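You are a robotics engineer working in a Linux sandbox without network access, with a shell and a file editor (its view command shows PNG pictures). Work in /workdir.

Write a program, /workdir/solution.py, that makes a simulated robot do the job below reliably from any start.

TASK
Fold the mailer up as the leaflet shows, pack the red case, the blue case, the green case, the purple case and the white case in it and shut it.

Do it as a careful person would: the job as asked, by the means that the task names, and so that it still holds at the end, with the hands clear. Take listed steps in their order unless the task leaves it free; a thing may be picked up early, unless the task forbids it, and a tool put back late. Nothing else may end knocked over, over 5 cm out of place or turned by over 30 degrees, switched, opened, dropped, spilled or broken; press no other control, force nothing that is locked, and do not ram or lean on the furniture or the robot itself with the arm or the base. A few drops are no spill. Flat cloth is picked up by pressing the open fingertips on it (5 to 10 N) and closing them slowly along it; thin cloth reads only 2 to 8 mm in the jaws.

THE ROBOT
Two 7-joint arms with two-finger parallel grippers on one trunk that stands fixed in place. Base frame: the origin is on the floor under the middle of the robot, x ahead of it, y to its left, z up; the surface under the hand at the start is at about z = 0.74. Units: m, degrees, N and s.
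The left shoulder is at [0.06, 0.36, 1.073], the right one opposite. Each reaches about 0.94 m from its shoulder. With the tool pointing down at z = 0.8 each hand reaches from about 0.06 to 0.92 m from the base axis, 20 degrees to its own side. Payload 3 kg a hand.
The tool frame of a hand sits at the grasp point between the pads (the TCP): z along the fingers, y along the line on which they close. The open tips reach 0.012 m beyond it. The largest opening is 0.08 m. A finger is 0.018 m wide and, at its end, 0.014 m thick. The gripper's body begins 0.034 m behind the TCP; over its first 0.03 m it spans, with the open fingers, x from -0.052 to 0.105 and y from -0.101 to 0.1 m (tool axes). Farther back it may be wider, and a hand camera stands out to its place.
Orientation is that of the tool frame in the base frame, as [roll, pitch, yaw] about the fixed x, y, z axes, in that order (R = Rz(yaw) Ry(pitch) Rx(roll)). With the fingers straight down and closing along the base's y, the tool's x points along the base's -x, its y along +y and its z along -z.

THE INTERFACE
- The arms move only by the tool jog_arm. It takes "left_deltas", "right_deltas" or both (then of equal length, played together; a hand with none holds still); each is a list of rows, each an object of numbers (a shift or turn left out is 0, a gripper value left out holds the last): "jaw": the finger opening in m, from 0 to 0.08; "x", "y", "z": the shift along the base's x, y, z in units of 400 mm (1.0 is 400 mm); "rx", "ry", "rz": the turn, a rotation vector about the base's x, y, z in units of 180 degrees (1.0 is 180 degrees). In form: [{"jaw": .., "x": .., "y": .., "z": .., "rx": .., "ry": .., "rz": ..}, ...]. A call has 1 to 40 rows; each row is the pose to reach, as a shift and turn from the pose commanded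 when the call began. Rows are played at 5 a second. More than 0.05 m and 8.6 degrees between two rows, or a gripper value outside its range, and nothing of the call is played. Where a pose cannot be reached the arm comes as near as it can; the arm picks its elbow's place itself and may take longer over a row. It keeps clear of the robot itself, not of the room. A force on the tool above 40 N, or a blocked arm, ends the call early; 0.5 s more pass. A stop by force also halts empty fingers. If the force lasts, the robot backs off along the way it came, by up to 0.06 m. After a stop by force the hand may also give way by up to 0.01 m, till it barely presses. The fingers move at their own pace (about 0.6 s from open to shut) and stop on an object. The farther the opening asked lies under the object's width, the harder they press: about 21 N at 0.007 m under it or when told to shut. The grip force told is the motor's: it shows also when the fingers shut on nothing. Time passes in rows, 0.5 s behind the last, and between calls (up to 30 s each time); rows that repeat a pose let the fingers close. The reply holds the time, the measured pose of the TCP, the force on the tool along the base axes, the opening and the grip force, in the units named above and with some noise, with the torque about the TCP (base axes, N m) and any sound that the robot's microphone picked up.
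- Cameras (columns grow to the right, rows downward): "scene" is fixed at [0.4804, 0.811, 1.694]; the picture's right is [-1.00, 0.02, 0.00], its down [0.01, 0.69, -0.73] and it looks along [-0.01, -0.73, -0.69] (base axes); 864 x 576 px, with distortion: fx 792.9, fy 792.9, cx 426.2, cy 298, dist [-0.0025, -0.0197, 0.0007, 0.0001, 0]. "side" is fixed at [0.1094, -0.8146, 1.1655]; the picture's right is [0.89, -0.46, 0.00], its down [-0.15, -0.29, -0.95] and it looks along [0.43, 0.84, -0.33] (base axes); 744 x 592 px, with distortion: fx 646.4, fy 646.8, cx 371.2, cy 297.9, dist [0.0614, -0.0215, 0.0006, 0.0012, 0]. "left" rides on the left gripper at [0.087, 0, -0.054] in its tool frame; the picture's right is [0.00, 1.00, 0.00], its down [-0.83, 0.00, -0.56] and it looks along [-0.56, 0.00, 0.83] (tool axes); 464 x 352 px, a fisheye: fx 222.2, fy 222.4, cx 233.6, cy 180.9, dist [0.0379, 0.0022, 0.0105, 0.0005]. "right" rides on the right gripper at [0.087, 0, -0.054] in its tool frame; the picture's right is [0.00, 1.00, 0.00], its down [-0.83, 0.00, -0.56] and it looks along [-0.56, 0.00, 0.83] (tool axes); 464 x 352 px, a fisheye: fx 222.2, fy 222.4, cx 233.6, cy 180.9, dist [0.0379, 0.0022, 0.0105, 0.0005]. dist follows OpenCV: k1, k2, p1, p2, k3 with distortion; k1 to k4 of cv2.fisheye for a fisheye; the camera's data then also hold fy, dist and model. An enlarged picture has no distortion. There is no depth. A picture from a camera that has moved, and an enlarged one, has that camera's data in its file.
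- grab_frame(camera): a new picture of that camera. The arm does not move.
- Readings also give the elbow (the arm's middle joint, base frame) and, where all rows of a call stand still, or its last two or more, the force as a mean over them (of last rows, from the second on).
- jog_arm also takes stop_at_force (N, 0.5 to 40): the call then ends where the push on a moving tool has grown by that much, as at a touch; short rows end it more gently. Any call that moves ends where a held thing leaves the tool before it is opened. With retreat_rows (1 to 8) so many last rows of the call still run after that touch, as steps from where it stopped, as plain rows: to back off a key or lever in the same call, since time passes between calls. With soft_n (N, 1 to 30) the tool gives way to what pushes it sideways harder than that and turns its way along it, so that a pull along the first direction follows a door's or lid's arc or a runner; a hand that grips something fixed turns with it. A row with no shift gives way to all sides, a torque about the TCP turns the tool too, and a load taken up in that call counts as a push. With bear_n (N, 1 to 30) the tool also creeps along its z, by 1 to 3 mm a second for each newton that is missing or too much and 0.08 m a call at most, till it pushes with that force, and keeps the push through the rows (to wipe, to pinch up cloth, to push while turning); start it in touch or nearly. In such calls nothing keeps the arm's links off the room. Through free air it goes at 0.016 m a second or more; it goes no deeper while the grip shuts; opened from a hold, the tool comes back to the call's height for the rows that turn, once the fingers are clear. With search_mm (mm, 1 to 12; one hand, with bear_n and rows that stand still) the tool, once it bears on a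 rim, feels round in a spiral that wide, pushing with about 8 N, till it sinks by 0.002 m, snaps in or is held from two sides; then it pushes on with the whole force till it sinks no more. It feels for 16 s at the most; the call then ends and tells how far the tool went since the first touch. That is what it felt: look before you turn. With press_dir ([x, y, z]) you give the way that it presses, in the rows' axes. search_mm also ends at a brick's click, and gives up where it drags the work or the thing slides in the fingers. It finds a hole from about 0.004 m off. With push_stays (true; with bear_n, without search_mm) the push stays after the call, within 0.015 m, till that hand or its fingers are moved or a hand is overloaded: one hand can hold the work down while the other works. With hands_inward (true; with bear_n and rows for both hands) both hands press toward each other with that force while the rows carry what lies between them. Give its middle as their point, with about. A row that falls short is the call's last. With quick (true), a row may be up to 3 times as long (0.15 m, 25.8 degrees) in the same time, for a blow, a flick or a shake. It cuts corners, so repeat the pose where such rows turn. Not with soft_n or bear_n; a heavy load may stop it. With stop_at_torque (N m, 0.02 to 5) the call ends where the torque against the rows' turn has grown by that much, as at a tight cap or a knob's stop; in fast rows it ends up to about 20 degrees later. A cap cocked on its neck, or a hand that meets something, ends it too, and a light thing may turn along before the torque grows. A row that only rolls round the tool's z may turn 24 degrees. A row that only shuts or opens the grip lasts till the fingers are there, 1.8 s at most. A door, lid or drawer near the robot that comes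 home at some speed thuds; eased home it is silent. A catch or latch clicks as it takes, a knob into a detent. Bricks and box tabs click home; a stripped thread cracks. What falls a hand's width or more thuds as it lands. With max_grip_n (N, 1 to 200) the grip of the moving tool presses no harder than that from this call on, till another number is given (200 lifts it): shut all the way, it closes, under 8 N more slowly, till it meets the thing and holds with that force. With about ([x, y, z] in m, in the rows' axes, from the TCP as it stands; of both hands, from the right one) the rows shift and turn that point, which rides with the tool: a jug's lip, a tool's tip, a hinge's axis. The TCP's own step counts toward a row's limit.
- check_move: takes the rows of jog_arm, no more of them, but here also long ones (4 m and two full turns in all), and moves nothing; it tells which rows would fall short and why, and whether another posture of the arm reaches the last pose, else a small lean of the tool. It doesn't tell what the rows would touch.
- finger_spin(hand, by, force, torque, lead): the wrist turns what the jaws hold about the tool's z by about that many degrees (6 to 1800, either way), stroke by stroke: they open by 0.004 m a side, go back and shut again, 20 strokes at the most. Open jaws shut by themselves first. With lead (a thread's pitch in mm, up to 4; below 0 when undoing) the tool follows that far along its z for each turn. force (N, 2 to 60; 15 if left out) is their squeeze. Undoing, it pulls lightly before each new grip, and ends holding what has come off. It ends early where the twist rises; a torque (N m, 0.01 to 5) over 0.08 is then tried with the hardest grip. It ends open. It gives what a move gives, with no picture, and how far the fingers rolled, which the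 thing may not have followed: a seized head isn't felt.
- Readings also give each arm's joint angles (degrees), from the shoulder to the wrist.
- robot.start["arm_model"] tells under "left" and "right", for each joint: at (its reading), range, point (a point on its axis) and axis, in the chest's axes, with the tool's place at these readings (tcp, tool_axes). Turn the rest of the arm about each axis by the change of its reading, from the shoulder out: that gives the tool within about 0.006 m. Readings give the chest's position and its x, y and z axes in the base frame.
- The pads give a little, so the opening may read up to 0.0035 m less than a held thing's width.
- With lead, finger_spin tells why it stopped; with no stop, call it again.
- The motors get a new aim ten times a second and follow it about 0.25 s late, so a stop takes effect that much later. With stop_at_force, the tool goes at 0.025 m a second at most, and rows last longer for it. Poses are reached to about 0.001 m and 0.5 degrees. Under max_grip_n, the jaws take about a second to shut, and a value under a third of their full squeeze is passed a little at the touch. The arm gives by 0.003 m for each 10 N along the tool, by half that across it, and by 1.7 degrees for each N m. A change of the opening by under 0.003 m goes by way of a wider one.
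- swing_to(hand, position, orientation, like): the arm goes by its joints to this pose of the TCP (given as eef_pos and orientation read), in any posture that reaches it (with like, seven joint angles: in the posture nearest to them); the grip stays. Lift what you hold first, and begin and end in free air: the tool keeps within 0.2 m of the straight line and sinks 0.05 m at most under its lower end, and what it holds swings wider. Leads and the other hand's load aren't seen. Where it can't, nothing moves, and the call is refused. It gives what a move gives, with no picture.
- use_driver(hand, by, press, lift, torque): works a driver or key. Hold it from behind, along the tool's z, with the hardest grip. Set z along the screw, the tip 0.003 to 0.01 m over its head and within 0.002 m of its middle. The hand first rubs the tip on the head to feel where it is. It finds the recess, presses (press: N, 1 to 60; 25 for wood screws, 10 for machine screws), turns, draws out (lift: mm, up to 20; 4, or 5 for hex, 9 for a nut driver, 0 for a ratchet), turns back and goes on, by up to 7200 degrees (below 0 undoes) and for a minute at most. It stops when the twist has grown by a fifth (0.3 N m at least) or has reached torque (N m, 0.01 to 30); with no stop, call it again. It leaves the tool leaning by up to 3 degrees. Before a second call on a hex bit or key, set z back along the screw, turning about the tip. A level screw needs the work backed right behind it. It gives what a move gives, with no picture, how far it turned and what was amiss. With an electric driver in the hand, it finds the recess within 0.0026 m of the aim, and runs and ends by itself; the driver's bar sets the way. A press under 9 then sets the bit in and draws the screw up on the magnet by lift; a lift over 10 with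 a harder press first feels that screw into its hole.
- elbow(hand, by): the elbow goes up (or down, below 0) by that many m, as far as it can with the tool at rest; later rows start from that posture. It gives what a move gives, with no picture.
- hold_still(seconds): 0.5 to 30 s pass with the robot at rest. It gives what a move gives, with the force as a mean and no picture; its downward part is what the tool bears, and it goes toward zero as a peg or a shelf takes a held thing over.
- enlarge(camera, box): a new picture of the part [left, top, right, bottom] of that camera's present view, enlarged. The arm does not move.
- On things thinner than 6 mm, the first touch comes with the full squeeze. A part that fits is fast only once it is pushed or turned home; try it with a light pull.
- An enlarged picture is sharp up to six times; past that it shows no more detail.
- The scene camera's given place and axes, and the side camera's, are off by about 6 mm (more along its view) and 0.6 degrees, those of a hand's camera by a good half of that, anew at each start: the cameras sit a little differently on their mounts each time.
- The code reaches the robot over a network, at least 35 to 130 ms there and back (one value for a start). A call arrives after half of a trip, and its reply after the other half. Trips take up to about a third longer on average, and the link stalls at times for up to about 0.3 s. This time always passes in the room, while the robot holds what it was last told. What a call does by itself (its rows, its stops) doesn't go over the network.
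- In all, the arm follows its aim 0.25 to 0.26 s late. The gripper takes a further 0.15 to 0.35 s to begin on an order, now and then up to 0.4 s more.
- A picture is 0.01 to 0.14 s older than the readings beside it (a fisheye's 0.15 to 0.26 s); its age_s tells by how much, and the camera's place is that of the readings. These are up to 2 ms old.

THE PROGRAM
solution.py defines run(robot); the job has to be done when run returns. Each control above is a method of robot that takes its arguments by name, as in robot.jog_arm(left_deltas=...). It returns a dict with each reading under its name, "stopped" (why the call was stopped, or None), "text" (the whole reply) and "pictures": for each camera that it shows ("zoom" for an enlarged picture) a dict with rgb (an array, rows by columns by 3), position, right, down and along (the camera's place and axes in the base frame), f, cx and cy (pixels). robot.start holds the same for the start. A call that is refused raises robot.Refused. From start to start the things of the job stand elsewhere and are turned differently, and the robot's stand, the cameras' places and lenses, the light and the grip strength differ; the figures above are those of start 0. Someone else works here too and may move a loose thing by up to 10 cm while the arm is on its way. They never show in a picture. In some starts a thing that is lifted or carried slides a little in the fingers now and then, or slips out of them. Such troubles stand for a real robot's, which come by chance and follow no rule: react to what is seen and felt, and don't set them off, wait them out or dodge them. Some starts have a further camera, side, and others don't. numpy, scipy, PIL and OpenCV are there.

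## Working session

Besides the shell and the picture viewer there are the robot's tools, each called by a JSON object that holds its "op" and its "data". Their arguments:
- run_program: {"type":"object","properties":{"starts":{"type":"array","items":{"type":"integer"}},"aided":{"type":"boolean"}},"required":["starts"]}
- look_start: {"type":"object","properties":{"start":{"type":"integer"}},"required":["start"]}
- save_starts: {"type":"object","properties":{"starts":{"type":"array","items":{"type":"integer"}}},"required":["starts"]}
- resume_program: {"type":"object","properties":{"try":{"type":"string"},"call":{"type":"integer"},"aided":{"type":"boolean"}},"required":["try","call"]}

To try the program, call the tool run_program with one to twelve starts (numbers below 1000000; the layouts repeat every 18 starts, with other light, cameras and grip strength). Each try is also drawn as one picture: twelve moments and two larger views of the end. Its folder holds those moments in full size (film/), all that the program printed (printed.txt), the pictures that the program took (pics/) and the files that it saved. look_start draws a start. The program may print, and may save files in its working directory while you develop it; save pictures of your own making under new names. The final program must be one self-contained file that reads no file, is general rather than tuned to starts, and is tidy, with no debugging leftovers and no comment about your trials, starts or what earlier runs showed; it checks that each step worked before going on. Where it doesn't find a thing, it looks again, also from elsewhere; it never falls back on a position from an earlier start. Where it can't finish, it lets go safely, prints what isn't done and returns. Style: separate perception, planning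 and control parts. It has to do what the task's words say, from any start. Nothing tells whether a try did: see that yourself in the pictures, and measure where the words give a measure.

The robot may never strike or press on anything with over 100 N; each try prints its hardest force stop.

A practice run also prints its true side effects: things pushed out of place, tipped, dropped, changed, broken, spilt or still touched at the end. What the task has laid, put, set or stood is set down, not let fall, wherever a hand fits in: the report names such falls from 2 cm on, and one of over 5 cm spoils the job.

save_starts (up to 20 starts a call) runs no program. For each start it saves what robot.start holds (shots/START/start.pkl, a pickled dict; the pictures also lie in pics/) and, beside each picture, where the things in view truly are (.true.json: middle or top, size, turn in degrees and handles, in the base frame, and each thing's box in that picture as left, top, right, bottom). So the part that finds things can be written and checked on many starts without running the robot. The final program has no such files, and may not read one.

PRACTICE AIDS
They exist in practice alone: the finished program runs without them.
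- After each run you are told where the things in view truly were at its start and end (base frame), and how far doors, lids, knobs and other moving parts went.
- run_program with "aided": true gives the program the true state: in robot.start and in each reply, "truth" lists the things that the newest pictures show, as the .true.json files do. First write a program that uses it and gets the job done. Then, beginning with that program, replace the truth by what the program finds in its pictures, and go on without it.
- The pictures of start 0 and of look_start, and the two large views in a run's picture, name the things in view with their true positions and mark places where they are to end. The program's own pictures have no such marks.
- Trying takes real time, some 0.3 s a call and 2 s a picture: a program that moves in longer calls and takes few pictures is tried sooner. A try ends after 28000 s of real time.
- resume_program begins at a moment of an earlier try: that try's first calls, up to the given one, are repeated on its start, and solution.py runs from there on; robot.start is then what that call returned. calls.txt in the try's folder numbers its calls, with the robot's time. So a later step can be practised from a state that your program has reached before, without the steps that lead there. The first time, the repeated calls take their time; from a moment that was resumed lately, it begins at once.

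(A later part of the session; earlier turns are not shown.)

View /workdir/v/m.png

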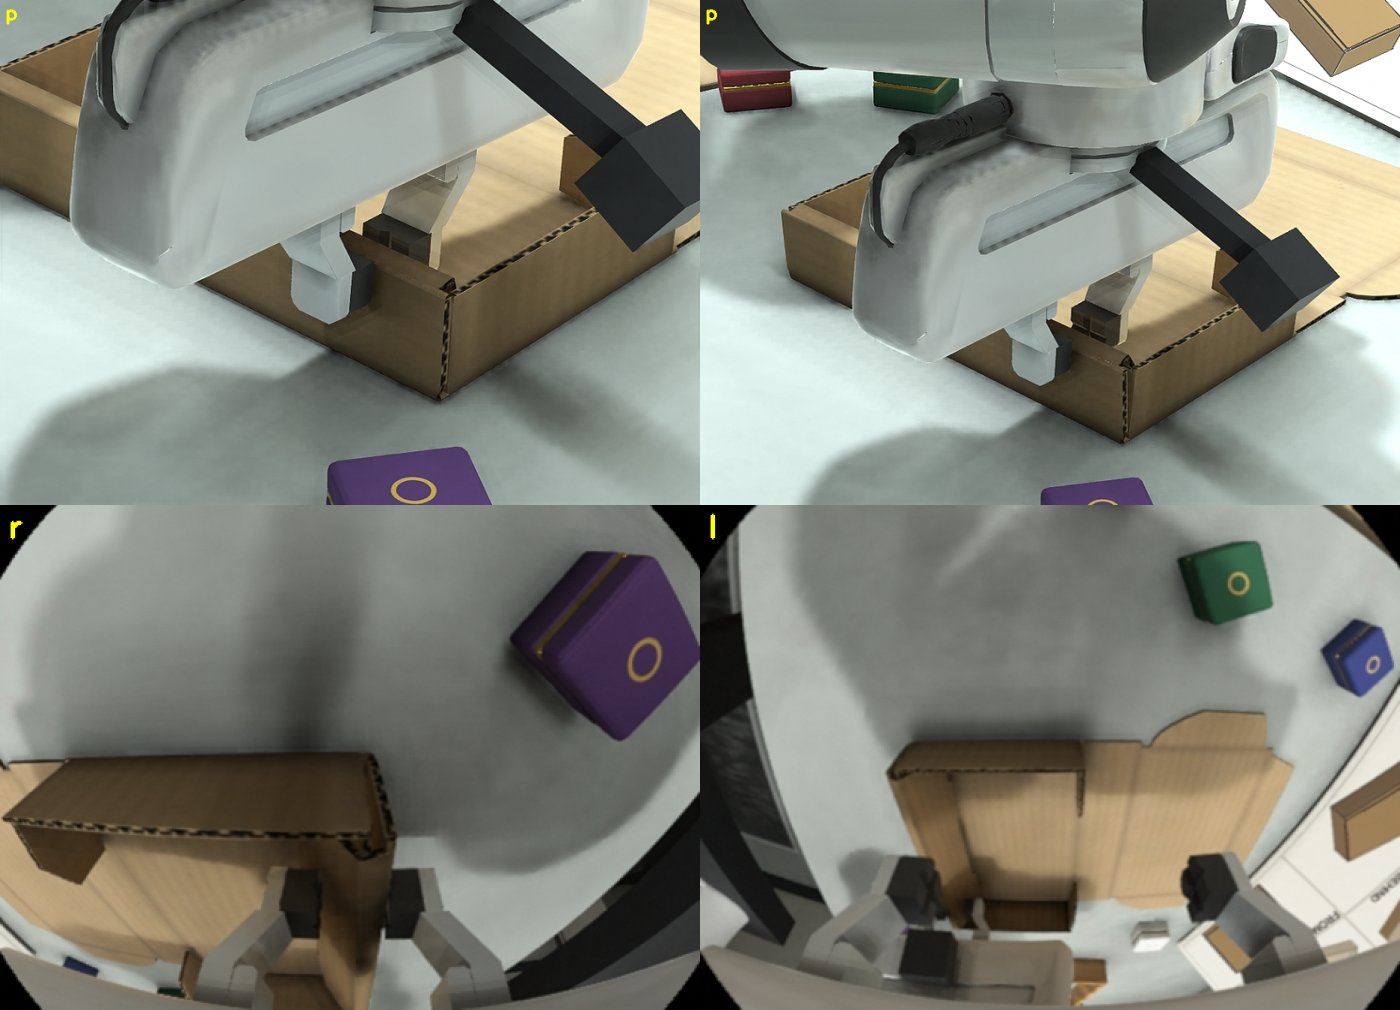

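```bash
cd /workdir && ls && ls dev runs && cat mk show && cat dev/lib.py dev/steps.py
```

```text
dev
mk
pics
runs
shots
show
solution.py
start0
v
dev:
e1.py
e10.py
e11.py
e12.py
e13.py
e14.py
e15.py
e16.py
e17.py
e18.py
e2.py
e3.py
e4.py
e5.py
e6.py
e7.py
e8.py
e9.py
lib.py
rect.py
steps.py

runs:
002_start7
003_start4
004_start4
005_start4
006_start4
007_start4
008_start4
009_start4
010_start4
011_start4
012_start4
013_start4
014_start4
015_start4
016_start4
017_start4
018_start4
019_start4
020_start4
021_start4
022_start4
023_start4
024_start4
025_start4
026_start4
027_start4
028_start4
029_start4
030_start4
#!/bin/bash
cat /workdir/dev/lib.py "$@" > /workdir/solution.py
#!/usr/bin/env python3
import sys,glob,os,cv2,numpy as np
d=sorted(glob.glob('/workdir/runs/*'),key=lambda x:int(os.path.basename(x).split('_')[0]))[-1] if len(sys.argv)<2 or sys.argv[1]=='-' else glob.glob('/workdir/runs/'+sys.argv[1]+'*')[0]
print(d)
for f in glob.glob(d+'/**/log.txt',recursive=True): print(open(f).read())
fs=sorted(glob.glob(d+'/**/s_*.png',recursive=True))
if fs:
    cols=2 if len(fs)<=4 else 3 if len(fs)<=9 else 4
    w={2:700,3:520,4:420}[cols];h=w*3//4-20
    ims=[cv2.resize(cv2.imread(f),(w,h),interpolation=cv2.INTER_AREA) for f in fs]
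    while len(ims)%cols: ims.append(np.zeros_like(ims[0]))
    cv2.imwrite('/workdir/v/m.png',np.vstack([np.hstack(ims[i:i+cols]) for i in range(0,len(ims),cols)]))
import numpy as np, cv2, json
from scipy.spatial.transform import Rotation as Rot, Slerp
np.set_printoptions(precision=1, suppress=True, linewidth=200)
LOG=open('log.txt','w')
def log(*a):
    print(*a,file=LOG); LOG.flush()
def rot(axis,deg):
    a=np.array({'x':(1,0,0),'y':(0,1,0),'z':(0,0,1)}.get(axis,axis) if isinstance(axis,str) else axis,float)
    return Rot.from_rotvec(a/np.linalg.norm(a)*np.radians(deg)).as_matrix()
def tool(cam_az,lean=0,roll=0):
    """fingers down, camera toward azimuth cam_az; lean>0: body leans toward the camera side; roll>0: body leans toward +y tool"""
    R=rot('z',cam_az)@np.diag([1.,-1,-1])
    return R@rot('y',-lean)@rot('x',roll)
class B:
    def __init__(s,robot):
        s.robot=robot; s.r=robot.start if 'left_eef_pos' in robot.start else robot.hold_still(seconds=0.5); s.cmd={}; s.jaw={}; s.th={}
        s.o=np.zeros(3); s.M=np.eye(3)
        s.take(s.r)
        for h in('left','right'): s.sync(h); s.jaw[h]=None
    def take(s,r):
        s.r={**s.r,**r}
        s.now={t['name']:t for t in r.get('truth') or []}
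        s.th.update(s.now); return r
    def meas(s,h):
        return np.array(s.r[h+'_eef_pos'])*1000, Rot.from_euler('xyz',s.r[h+'_orientation'],degrees=True).as_matrix()
    def sync(s,h): s.cmd[h]=s.meas(h)
    def frame(s,c=None,yaw=None):
        m=s.th.get('mailer')
        if c is None: c=np.array(m['centre'][:2])*1000; yaw=m['yaw']
        s.o=np.array([c[0],c[1],740.]); s.M=rot('z',yaw)
    def cur(s,h):
        p,R=s.cmd[h]; return s.M.T@(p-s.o), s.M.T@R
    def at(s,h):
        p,R=s.meas(h); return s.M.T@(p-s.o), s.M.T@R
    def force(s,h): return s.M.T@np.array(s.r[h+'_wrist_force'])
    def go(s,left=None,right=None,step=40,ang=8,**kw):
        """each hand: list of (p,R[,jaw]) in the work frame, mm"""
        W={h:w for h,w in(('left',left),('right',right)) if w is not None}
        for h in W:
            if isinstance(W[h],tuple): W[h]=[W[h]]
        n=max(len(w) for w in W.values())
        rows={h:[] for h in W}; last={h:s.cmd[h] for h in W}
        for i in range(n):
            tg={};k=1
            for h,w in W.items():
                e=w[min(i,len(w)-1)]
                p=last[h][0] if e[0] is None else s.o+s.M@np.array(e[0],float); R=last[h][1] if e[1] is None else s.M@e[1]
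                rv=Rot.from_matrix(R@last[h][1].T).as_rotvec()
                k=max(k,int(np.ceil(np.linalg.norm(p-last[h][0])/step-1e-6)),int(np.ceil(np.degrees(np.linalg.norm(rv))/ang-1e-6)))
                tg[h]=(p,R,rv,e[2] if len(e)>2 else None)
            for h,(p,R,rv,j) in tg.items():
                for q in range(1,k+1):
                    rows[h].append((last[h][0]+(p-last[h][0])*q/k,Rot.from_rotvec(rv*q/k).as_matrix()@last[h][1],j))
                last[h]=(p,R)
        N=len(next(iter(rows.values())))
        for a in range(0,N,40):
            args={}
            for h in rows:
                p0,R0=s.cmd[h]; L=[]
                for p,R,j in rows[h][a:a+40]:
                    d=(p-p0)/400; v=Rot.from_matrix(R@R0.T).as_rotvec()/np.pi
                    row=dict(x=d[0],y=d[1],z=d[2],rx=v[0],ry=v[1],rz=v[2])
                    if j is not None: row['jaw']=j/1000
                    L.append({k:float(x) for k,x in row.items()})
                args[h+'_deltas']=L
            r=s.take(s.robot.jog_arm(**args,**kw))
            extra=[l for l in r['text'].split('\n') if not l.startswith(('left_','right_','time:','chest','left joints','right joints','stops so far'))]
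            if extra and 'as much as was asked' not in extra[0]: log('   !',extra)
            for h in rows:
                if 'out of reach' in r['text']: r['stopped']=r['stopped'] or 'reach'
                if r['stopped'] or 'bear_n' in kw or 'soft_n' in kw: s.sync(h)
                else: s.cmd[h]=rows[h][a:a+40][-1][:2]
            if r['stopped']: return r['stopped']
        return None
    def rel(s,h,d,**kw):
        p,R=s.cur(h); return s.go(**{h:(p+np.array(d),R)},**kw)
    def grip(s,h,j,**kw): return s.go(**{h:(None,None,j)},**kw)
    def still(s,t=0.6): return s.take(s.robot.hold_still(seconds=t))
    def angles(s):
        return ' '.join(f"{''.join(w[0] for w in n.split()[1:])}={t['now']:.0f}" for n,t in sorted(s.now.items()) if 'now' in t and n.startswith('mailer') and abs(t['now'])>=1)
    def st(s,tag='',hands=('left','right')):
        o=f"{tag} t={s.r['time']:.0f}"
        for h in hands: o+=f" |{h[0]} {s.at(h)[0]} F{s.force(h)} j{s.r[h+'_opening']*1000:.1f}"
        m=s.now.get('mailer')
        if m: o+=f" |M{s.M.T@(np.array(m['centre'])*1000-s.o)} {m['yaw']} t{m['tilt']}"
        log(o,'|',s.angles())
    def snap(s,name,cam='scene',at=(0,0,20),size=300):
        c=s.robot.start['pictures'][cam] if cam in s.robot.start.get('pictures',{}) else s.cam(cam)
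        d=(s.o+s.M@np.array(at,float))/1000-c['position']; z=d@c['along']
        u=c['cx']+c['f']*(d@c['right'])/z; v=c['cy']+c['f']*(d@c['down'])/z
        H,Wd=c['rgb'].shape[:2]; w=c['f']*size/2000/z; hh=w*H/Wd
        u=np.clip(u,w,Wd-w); v=np.clip(v,hh,H-hh)
        r=s.take(s.robot.enlarge(camera=cam,box=[int(u-w),int(v-hh),int(u+w),int(v+hh)]))
        s.save(name,r['pictures']['zoom']['rgb'])
    def cam(s,cam):
        s.cams=getattr(s,'cams',{})
        if cam not in s.cams: s.cams[cam]=s.take(s.robot.grab_frame(camera=cam))['pictures'][cam]
        return s.cams[cam]
    def pic(s,name,cam):
        p=s.take(s.robot.grab_frame(camera=cam))['pictures'][cam]; s.save(name,p['rgb']); return p
    def save(s,name,rgb):
        s.n=getattr(s,'n',0)+1
        im=np.ascontiguousarray(rgb[...,::-1]); cv2.putText(im,name,(5,22),0,0.7,(0,255,255),2)
        cv2.imwrite(f's_{s.n:02d}.png',im)
    def hold(s,h,n=20,**kw):
        s.go(**{h:[(None,None)]*6},bear_n=n,push_stays=True,**kw)
HAND={1:'right',-1:'left'}
def slab(s,lean=0,roll=0): return tool(0 if s>0 else 180,lean,roll)
def wdir(b,v): return [float(x) for x in b.M@np.array(v,float)]
def fl(b,h,z=110):
    p,R=b.at(h); b.sync(h); b.go(**{h:((p[0],p[1],z),R)}); b.sync(h)
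def pin(b,s,x,y,lean=6,n=28,R=None):
    h=HAND[s]; R=slab(s,lean) if R is None else R
    z=15+9.2*np.sin(np.radians(lean))
    b.go(**{h:[((x,y,90),R,0),((x,y,z+8),R),((x,y,z+2.5),R)]})
    b.go(**{h:((x,y,8),R)},step=1,stop_at_force=2)
    b.hold(h,n,press_dir=[0,0,-1]); b.st('pin',[h])
def lower(b,h,p,R,jaw=0):
    p=np.array(p,float)
    b.go(**{h:[(p+(0,0,70),R,jaw),(p+(0,0,20),R),(p+(0,0,15),R)]})
    b.go(**{h:(p+(0,0,9),R)},step=.6,stop_at_force=2)
def pry(b,h,inw,L,top=50,n=13):
    inw=np.array(inw,float); p,R=b.cur(h); p=p+(0,0,.3); up=np.array([0,0,1.]); d=8
    for k in range(5):
        p=p+inw*d
        b.go(**{h:[(p,R)]*3},step=1.2)
        f=-b.force(h)@inw
        if f>n-2: break
        d=min((n-f)/2.5,4)
    b.st(' push',[h]); c=b.at(h)[0]; pre=(p-c)@inw; log(' pre',pre)
    W=[]
    for t in list(np.arange(1,10,1))+list(np.arange(10,top+.1,2.5)):
        a=np.radians(t); r=L-pre*(1-.4*t/top)
        W.append((p+inw*(L-pre-r*np.cos(a))+up*r*np.sin(a),R))
    b.go(**{h:W}); b.st(' rise',[h])
    return p-inw*pre
def tipfor(th,H=96.5,L=37.5,over=9,r=28,w=9.2):
    a=np.radians(th); u=np.array([np.cos(a),np.sin(a)]); n=np.array([np.sin(a),-np.cos(a)])
    if th<=90:
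        C=np.array([H,1.4])+L*u+1.4*n; E=C-(0,over); E[1]=max(E[1],1)
    else: E=np.array([H,1.4])+r*u+1.4*n
    return np.array([E[0]+w,0,E[1]+12.2])
def side(b,s,dwell=15):
    h=HAND[s]; R=slab(s); m=np.array([s,1,1])
    lower(b,h,(s*148,0,0),R); pin(b,-s,-s*45,0)
    c=pry(b,h,(-s,0,0),37.5); dx=np.array([c[0]*s-143.2,0,0]); log('dx',dx)
    b.go(**{h:[((s*148,0,34),R)]},step=8); b.st(' free',[h])
    b.go(**{h:[((tipfor(15)+dx+(4,0,1))*m,R)]+[((tipfor(t)+dx-(1.5,0,0))*m,R) for t in np.arange(20,132,5)]+[((tipfor(135)+dx-(1,0,.5))*m,R)]*3}); b.st(' over',[h])
    b.still(dwell)
    b.go(**{h:[((tipfor(t)+dx+(2,0,0))*m,R) for t in np.arange(130,60,-10)]+[((s*135,0,45),R),((s*135,0,90),R)]}); b.st(' side',[h])
def earpt(th,r=36,z=27):
    a=np.radians(th); u=np.array([-np.sin(a),-np.cos(a)]); n=np.array([np.cos(a),-np.sin(a)])
    c=np.array([9.2*np.clip(n[0]*3,-1,1),14.7*np.clip(n[1]*3,-1,1)])
    k=np.array([9.2*np.sign(n[0]),14.7*np.sign(n[1])])
    q=np.array([99,-53.5])+r*u+1.4*n+c+n*((k-c)@n)
    return np.array([q[0],q[1],z])
def ear(b,s,f,top=150,dwell=4):
    h=HAND[s]; R=slab(s); m=np.array([s,-f,1]); r=30
    def pt(t): return (earpt(t,r,41)+(3,0,0))*m
    p=pt(0)+(12*s,0,0)
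    b.go(**{h:[(p+(0,0,50),R,0),(p,R)]+[(pt(t),R) for t in np.arange(0,top+1,7.5)]+[(pt(top),R)]*3}); b.st(' earover',[h])
    b.still(dwell)
    b.go(**{h:[(pt(t),R) for t in np.arange(top,70,-15)]+[(pt(70)+(0,0,50),R)]}); b.st(' ear',[h])
def pin2(b,h,p,R,jaw=0,n=28):
    x,y=p; z=15
    b.go(**{h:[((x,y,100),R,jaw),((x,y,z+8),R),((x,y,z+2.5),R)]})
    b.go(**{h:((x,y,8),R)},step=.8,stop_at_force=2)
    b.hold(h,n,press_dir=[0,0,-1]); b.st('pin',[h])
class Edge:
    """poses of a hand whose two fingertips' front faces work on an edge; u = advance along inw from E, z = tip height"""
    def __init__(s,E,inw,J,cam_in=False,first=1):
        s.E=np.array([E[0],E[1],0.]); s.n=np.array([inw[0],inw[1],0.]); s.t=np.cross([0,0,1.],s.n)*first; s.J=J; s.S=J+26
        az=np.degrees(np.arctan2(s.n[1],s.n[0])); s.R0=tool(az if cam_in else az+180); s.first=first
    def pose(s,uA,zA,uB=None,zB=None,lean=0):
        uB=uA if uB is None else uB; zB=zA if zB is None else zB
        up=np.array([0,0,1.]); side=np.cross(up,s.n)
        Q=rot('z',-s.first*np.degrees(np.arcsin((uA-uB)/s.S)))@rot(s.n,s.first*np.degrees(np.arcsin((zA-zB)/s.S)))@rot(side,-lean)
        mid=s.E+s.n*(uA+uB)/2+up*(zA+zB)/2
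        return (mid+Q@(-9.2*s.n+12.2*up),Q@s.R0,s.J)
def gait(b,h,e,L,n=9,lift=10,lead=4):
    p,R,J=e.pose(-5,0,-5-lead,0); lower(b,h,p*(1,1,0),R,J); z0=b.cur(h)[0][2]-12.2; b.st('low',[h])
    u=-5; d=7
    for k in range(5):
        u+=d; b.go(**{h:[e.pose(u,.3,u-lead,.3)]*3},step=1.2)
        f=-b.force(h)@e.n
        if f>n-1.5: break
        d=min((n-f)/2.2,4)
    b.st(' push u=%.1f'%u,[h]); pre=(b.cur(h)[0]-b.at(h)[0])@e.n
    adv=lambda z: L-np.sqrt(L*L-z*z)
    b.go(**{h:[e.pose(u+adv(z),z,u+adv(z)-lead,.8) for z in np.arange(1,lift+.1,1)]}); b.st(' lifted',[h])
    u1=u+adv(lift)
    b.go(**{h:[e.pose(u1,lift,u1+k,.8) for k in np.arange(-lead,.1,1)]+[e.pose(u1-k,lift,u1,.8) for k in np.arange(1,lead+.1,1)]}); b.st(' swapped',[h])
    b.go(**{h:[e.pose(u1-lead,z,u1,.8) for z in np.linspace(lift,.8,4)]+[e.pose(u1-k,.8,u1,.8) for k in (2,0)]}); b.st(' both',[h])
    return u,pre
def dvec(a): return np.array([-np.cos(np.radians(a)),np.sin(np.radians(a))])
def nvec(a): return np.array([-np.sin(np.radians(a)),-np.cos(np.radians(a))])
def chain(fw,wt,iw,r): 
    ps=fw+wt+iw
    return np.array([-56.5,1.4])+36.8*dvec(fw)+7.2*dvec(fw+wt)+r*dvec(ps)+1.4*nvec(ps)
def curl(b,h,e,u0,states,ov=11):
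    def P(fw,wt):
        iw=min(14,wt); ps=fw+wt+iw; F=min(9,200/(42*np.sin(np.radians(wt+iw)))); f=F*-dvec(fw)
        c=chain(fw,wt,iw,35)-(0,ov) if ps<90 else chain(fw,wt,iw,35-ov)
        c=c+f/(1.3,2.5)
        return e.pose(c[0]+135.5+u0,c[1],lean=np.clip((ps-80)*.4,0,22))
    for a,c in zip(states,states[1:]):
        b.go(**{h:[P(*s) for s in np.linspace(a,c,6)[1:]]}); b.st(' curl %s'%(c,),[h])
```

```bash
cd /workdir && for f in dev/e8.py dev/e15.py dev/e16.py dev/e17.py dev/e18.py; do echo "## $f"; cat $f; done; cat runs/030*/log.txt
```

```text
## dev/e8.py
def run(robot):
    b=B(robot); b.frame()
    b.go(left=((-100,0,150),slab(-1),0),right=((100,0,150),slab(1),0))
    side(b,1); fl(b,'left'); b.go(left=((-149,0,110),slab(-1)))
    b.frame(); side(b,-1)
    fl(b,'right'); b.frame(); pin(b,1,70,0,0,15)
    ear(b,-1,-1); ear(b,-1,1,160); b.snap('ears','side',(0,0,20),350)
    fl(b,'right'); b.go(right=((130,0,110),slab(1))); b.frame();  pin(b,-1,-75,0,0,15)
    ear(b,1,-1,157.5); ear(b,1,1,165); b.snap('ears','side',(0,0,20),350)
## dev/e15.py
def run(robot):
    b=B(robot); b.frame(); b.st('start')
    e=Edge((0,-135.5),(0,1),36)
    p,R,J=e.pose(-5,100)
    b.go(right=[((100,-100,130),slab(1)),(p,R,J)],left=((-50,85,110),slab(-1),80))
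    pin2(b,'left',(-50,85),slab(-1),80,28)
    u,pre=gait(b,'right',e,76,n=8,lift=12)
    curl(b,'right',e,u-7,[(6,4),(13,14),(16,35),(18,55),(20,75),(22,95),(40,92),(58,86)])
    b.snap('up','side',(0,-60,40),300)
    b.still(10); b.st('dwelt',['right'])
    b.go(right=[e.pose(45,55,lean=22),e.pose(5,55,lean=22),e.pose(0,100,lean=10)],step=10); b.st('rel',['right'])
    b.snap('rel','side',(0,-60,40),300)
## dev/e16.py
def run(robot):
    b=B(robot); b.frame(); b.st('start'); x=62
    def T(y,z,J=28,rho=8):
        Q=rot('x',rho); return (np.array([x,y,z])+Q@np.array([0,-J/2-13,12.2]),Q@slab(1),J)
    def cn(fw): return np.array([-56.5,1.4])+36.8*dvec(fw)+1.4*nvec(fw)+(2,-5)
    b.go(right=[T(-112,100),T(-112,30),T(-108,20)]); b.st('slab',['right'])
    for W in ([cn(f) for f in range(35,66,5)],[cn(f) for f in range(70,91,5)],[(-56,36),(-55,39),(-53,41),(-50,42)],[(-45,42),(-40,42)],[(-35,42),(-30,42),(-25,42),(-19,42)]):
        b.go(right=[T(*w) for w in W]); b.st('push',['right']); b.snap('p','side',(50,-50,40),200)
    for z in (36,30,24,18):
        if b.go(right=[T(-19,z,rho=np.interp(z,[20,42],[0,8]))],step=2): break
        b.st('down',['right'])
    b.snap('p','side',(50,-50,40),200)
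## dev/e17.py
def run(robot):
    b=B(robot); b.frame(); b.st('start'); x=62
    def O(y,z,J=28,rho=10):
        Q=rot('x',rho); return (np.array([x,y,z])+Q@np.array([0,J/2,12.2]),Q@slab(1),J)
    p,R=b.cur('right'); log(p-rot('x',10)@np.array([0,14,12.2]))
    for k in range(2):
        b.go(right=[O(-57.5,34,32,20)]*3,step=3); b.st('lift',['right'])
        b.go(right=[O(-57.5,33,32,8)]*3,step=3); b.st('press',['right'])
    b.snap('p','side',(50,-50,40),200)
    for z in (30,26,22,18,14):
        if b.go(right=[O(-57.5,z,32,np.interp(z,[20,33],[0,8]))]*2,step=2): break
        b.st('down',['right'])
    b.snap('p','side',(50,-50,40),200)
## dev/e18.py
def run(robot):
    b=B(robot); b.frame(); b.st('start'); x=62
    def O(y,z,J=28,rho=10):
        Q=rot('x',rho); return (np.array([x,y,z])+Q@np.array([0,J/2,12.2]),Q@slab(1),J)
    fl(b,'left'); b.go(left=((-120,40,130),slab(-1)))
    b.go(right=[O(-57.5,38,32,15)]*3,step=3); b.st('lift',['right']); b.sync('right')
    for z,J,rho in ((28,32,0),(24,30,0),(21,26,0),(21,22,0),(21,18,0),(21,14,4),(21,0,8),(21,15,8),(21,0,8),(21,0,-5)):
        if b.go(right=[O(-56.5,z,J or 10,rho)[:2]+(J,)]*4,step=2): break
        b.st('down z%d J%d'%(z,J),['right']); log(b.r['right_grasp_force'])
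    b.snap('p','side',(50,-50,30),200)
    b.go(right=[(None,None,20)]*3); b.st('open',['right'])
    b.snap('p','side',(0,0,30),300); b.pic('r','right'); b.pic('l','left')
start t=252 |l [-50.3  84.   15.2] F[-2.2  0.8  2.4] j79.8 |r [ 62.1 -41.6  44.5] F[ 0.6 -5.9 12.8] j32.0 |M[0. 0. 1.] -76.0 t0 | fw=91 iw=21 lbe=89 ls=92 rfe=99 rs=89 wt=85
lift t=256 |r [ 61.6 -44.9  50.1] F[-0.2 -0.9  2.2] j31.9 |M[-0.5  6.3  1. ] -76.0 t0 | fw=80 iw=15 lbe=89 lfe=92 ls=85 rbe=86 rfe=88 rs=85 wt=82
down z28 J32 t=259 |r [ 62.4 -40.   42.3] F[1.9 0.7 8.4] j32.1 |M[0.5 6.1 1. ] -76.0 t0 | fw=85 iw=25 lbe=89 lfe=95 ls=92 rbe=86 rfe=89 rs=90 wt=93
0.8
down z24 J30 t=261 |r [ 62.  -40.8  39.3] F[1.8 2.5 8.7] j31.2 |M[-0.   4.1  1. ] -76.0 t0 | fw=86 iw=30 lbe=89 lfe=94 ls=92 rbe=86 rfe=89 rs=90 wt=93
5.0
down z21 J26 t=263 |r [ 61.9 -44.1  33.4] F[ 0.  -0.6  2.6] j27.3 |M[-0.5  2.2  1. ] -76.0 t0 | fw=88 iw=41 lbe=89 lfe=90 ls=90 rbe=86 rfe=90 rs=90 wt=96
4.6
down z21 J22 t=265 |r [ 62.  -45.5  33.3] F[-0.2  1.7  2.4] j22.5 |M[-0.5  2.2  1. ] -76.0 t0 | fw=88 iw=46 lbe=89 lfe=90 ls=90 rbe=86 rfe=89 rs=90 wt=98
3.8
down z21 J18 t=266 |r [ 63.1 -48.1  33.1] F[-0.2  1.6  4. ] j19.4 |M[0.2 1.  1. ] -76.0 t0 | fw=88 iw=52 lbe=89 lfe=90 ls=90 rbe=86 rfe=89 rs=90 wt=98
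8.0
down z21 J14 t=268 |r [ 62.9 -51.5  33.4] F[ 1.  -1.7  5.6] j16.2 |M[-0.2 -1.   1. ] -76.0 t0 | fw=88 iw=59 lbe=89 lfe=89 ls=90 rbe=86 rfe=89 rs=90 wt=98
10.4
down z21 J0 t=269 |r [ 62.7 -53.2  33.7] F[-0.4  1.2  5.5] j15.1 |M[-0.2 -1.   3. ] -76.0 t1 | fw=88 iw=60 lbe=89 lfe=89 ls=90 rbe=86 rfe=89 rs=90 wt=97
37.3
down z21 J15 t=271 |r [ 62.8 -51.2  32.7] F[-0.7 -0.   0.3] j17.1 |M[-1.   0.2  2. ] -76.0 t0 | fw=88 iw=66 lbe=89 lfe=89 ls=89 rbe=85 rfe=89 rs=89 wt=90
7.8
down z21 J0 t=272 |r [ 61.7 -53.9  32.5] F[-0.2  1.   2.3] j14.6 |M[-1.5 -1.7  1. ] -76.0 t0 | fw=88 iw=72 lbe=89 lfe=89 ls=89 rbe=85 rfe=89 rs=89 wt=89
33.9
down z21 J0 t=274 |r [ 62.4 -49.4  34.4] F[-0.8  0.5  9.3] j14.9 |M[-1.   0.2  2. ] -76.0 t0 | fw=91 iw=79 lbe=89 lfe=93 ls=88 rbe=85 rfe=93 rs=88 wt=82
36.3
   ! ["right hand out of reach, approached as far as the arm can: row 1 (row 1: the arm can't take that pose from this posture; short by 0.0 m and 3.0 degrees)"]
open t=277 |r [ 63.  -49.2  37.5] F[ 0.  -0.3  2.8] j19.2 |M[-0.7  1.2  1. ] -76.0 t0 | fw=87 iw=79 lbe=89 lfe=89 ls=86 rbe=85 rfe=89 rs=86 wt=72
```

View /workdir/start0/pics/000_scene.png

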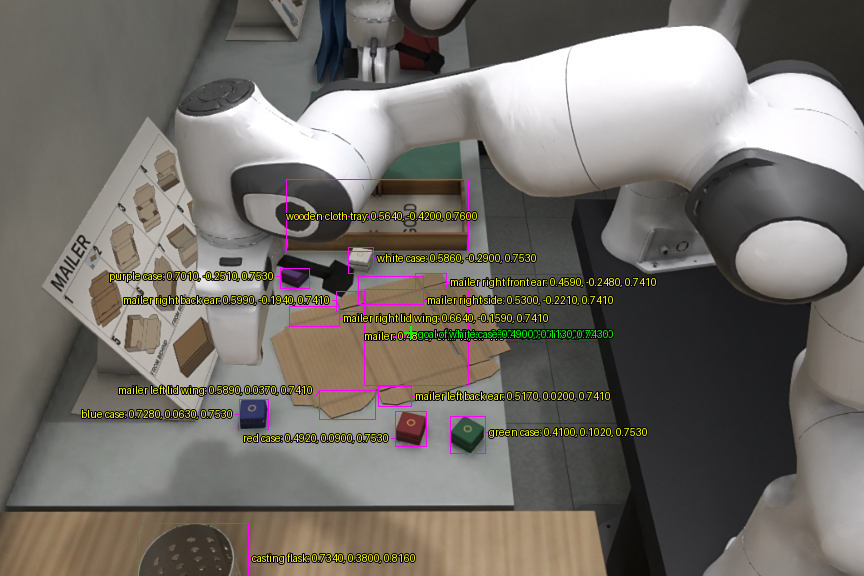

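```bash
cd /workdir && ./show 030 >/dev/null; ls v; ls runs/030*/ runs/030*/pics; cat runs/030*/calls.txt | tail -30 | cut -c1-200; cat shots/4/pics/000_scene.true.json | python3 -m json.tool --compact | cut -c1-6000
```

```text
m.png
rect.png
scenes0.png
scenes1.png
scenes2.png
runs/030_start4/:
calls.txt
film
film.png
log.txt
pics
printed.txt
s_01.png
s_02.png
s_03.png
s_04.png
solution.py

runs/030_start4/pics:
147_zoom.json
147_zoom.png
162_side.json
162_side.png
163_zoom.json
163_zoom.png
165_zoom.json
165_zoom.png
166_right.json
166_right.png
167_left.json
167_left.png
97 241.8 s jog_arm
98 243.2 s jog_arm
99 244.6 s jog_arm
100 244.7 s grab_frame
101 244.8 s enlarge
102 246.1 s jog_arm
103 247.5 s jog_arm
104 248.9 s jog_arm
105 250.3 s jog_arm
106 251.5 s jog_arm
107 251.5 s enlarge
108 253.5 s jog_arm
109 254.7 s jog_arm
110 256.5 s jog_arm
111 258.9 s jog_arm
112 260.7 s jog_arm
113 263.2 s jog_arm
114 264.6 s jog_arm
115 266.0 s jog_arm
116 267.6 s jog_arm
117 269.2 s jog_arm
118 270.8 s jog_arm
119 272.4 s jog_arm
120 273.9 s jog_arm
121 274.0 s grab_frame
122 274.1 s enlarge
123 276.9 s jog_arm
124 277.0 s enlarge
125 277.2 s grab_frame
126 277.3 s grab_frame
{"time_s":0.0,"things":[{"name":"mailer","centre":[0.547,0.011,0.741],"size":[0.193,0.113,0.003],"yaw":-76.0,"tilt":0,"foot_top_z":[0.74,0.743],"box":[370,265,480,394]},{"name":"red case","centre":[0.559,0.287,0.753],"size":[0.037,0.037,0.026],"yaw":-109.0,"tilt":0,"foot_top_z":[0.74,0.766],"box":[294,482,347,540]},{"name":"mailer inside","top":[0.549,0.012,0.743],"size":[0.166,0.076],"yaw":-76.0},{"name":"blue case","centre":[0.748,0.236,0.753],"size":[0.037,0.037,0.026],"yaw":63.0,"tilt":0,"foot_top_z":[0.74,0.766],"box":[160,388,210,438]},{"name":"green case","centre":[0.633,0.238,0.753],"size":[0.037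,0.037,0.026],"yaw":-141.0,"tilt":0,"foot_top_z":[0.74,0.766],"box":[257,423,299,472]},{"name":"purple case","centre":[0.435,-0.18,0.753],"size":[0.037,0.037,0.026],"yaw":-25.0,"tilt":0,"foot_top_z":[0.74,0.766],"box":[537,223,576,261]},{"name":"white case","centre":[0.752,-0.123,0.753],"size":[0.037,0.037,0.026],"yaw":8.0,"tilt":0,"foot_top_z":[0.74,0.766],"box":[310,196,344,217]},{"name":"mailer right back ear","centre":[0.647,-0.083,0.741],"handles":[[0.661,-0.075,0.741]],"moves":"turns","axis":[0.24,-0.97,0.0],"pivot":[0.627,-0.089,0.741],"now":0.0,"shut_open":[90.0,0.0],"box":[365,245,402,265]},{"name":"mailer right side","centre":[0.575,-0.101,0.741],"moves":"turns","axis":[-0.97,-0.24,0.0],"pivot":[0.57,-0.083,0.741],"now":0.0,"shut_open":[90.0,0.0],"box":[398,246,481,273]},{"name":"mailer right lid wing","centre":[0.716,-0.056,0.741],"handles":[[0.725,-0.062,0.741]],"moves":"turns","axis":[-0.97,-0.24,0.0],"pivot":[0.71,-0.044,0.741],"now":0.0,"shut_open":[90.0,0.0],"box":[297,249,363,265]},{"name":"wooden cloth tray","centre":[0.564,-0.32,0.76],"size":[0.176,0.348,0.04],"yaw":-90.0,"tilt":0,"foot_top_z":[0.74,0.78],"box":[366,94,625,233]},{"name":"mailer right front ear","centre":[0.501,-0.118,0.741],"handles":[[0.484,-0.118,0.741]],"moves":"turns","axis":[-0.24,0.97,0.0],"pivot":[0.523,-0.114,0.741],"now":0.0,"shut_open":[90.0,0.0],"box":[479,255,515,276]},{"name":"mailer back wall","centre":[0.621,0.029,0.741],"moves":"turns","axis":[0.24,-0.97,0.0],"pivot":[0.602,0.024,0.741],"now":-0.0,"shut_open":[90.0,0.0],"box":[338,263,395,383]},{"name":"mailer lid","centre":[0.689,0.045,0.741],"moves":"turns","axis":[0.24,-0.97,0.0],"pivot":[0.638,0.033,0.741],"now":-0.0,"shut_open":[90.0,0.0],"box":[252,258,367,377]},{"name":"casting flask","centre":[0.734,0.48,0.816],"size":[0.102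,0.102,0.152],"yaw":90.0,"tilt":0,"foot_top_z":[0.74,0.892],"box":[-22,505,102,597]},{"name":"mailer lid flap","centre":[0.752,0.061,0.741],"handles":[[0.759,0.063,0.741]],"moves":"turns","axis":[0.24,-0.97,0.0],"pivot":[0.739,0.058,0.741],"now":0.0,"shut_open":[90.0,0.0],"box":[233,261,290,364]}]}
```

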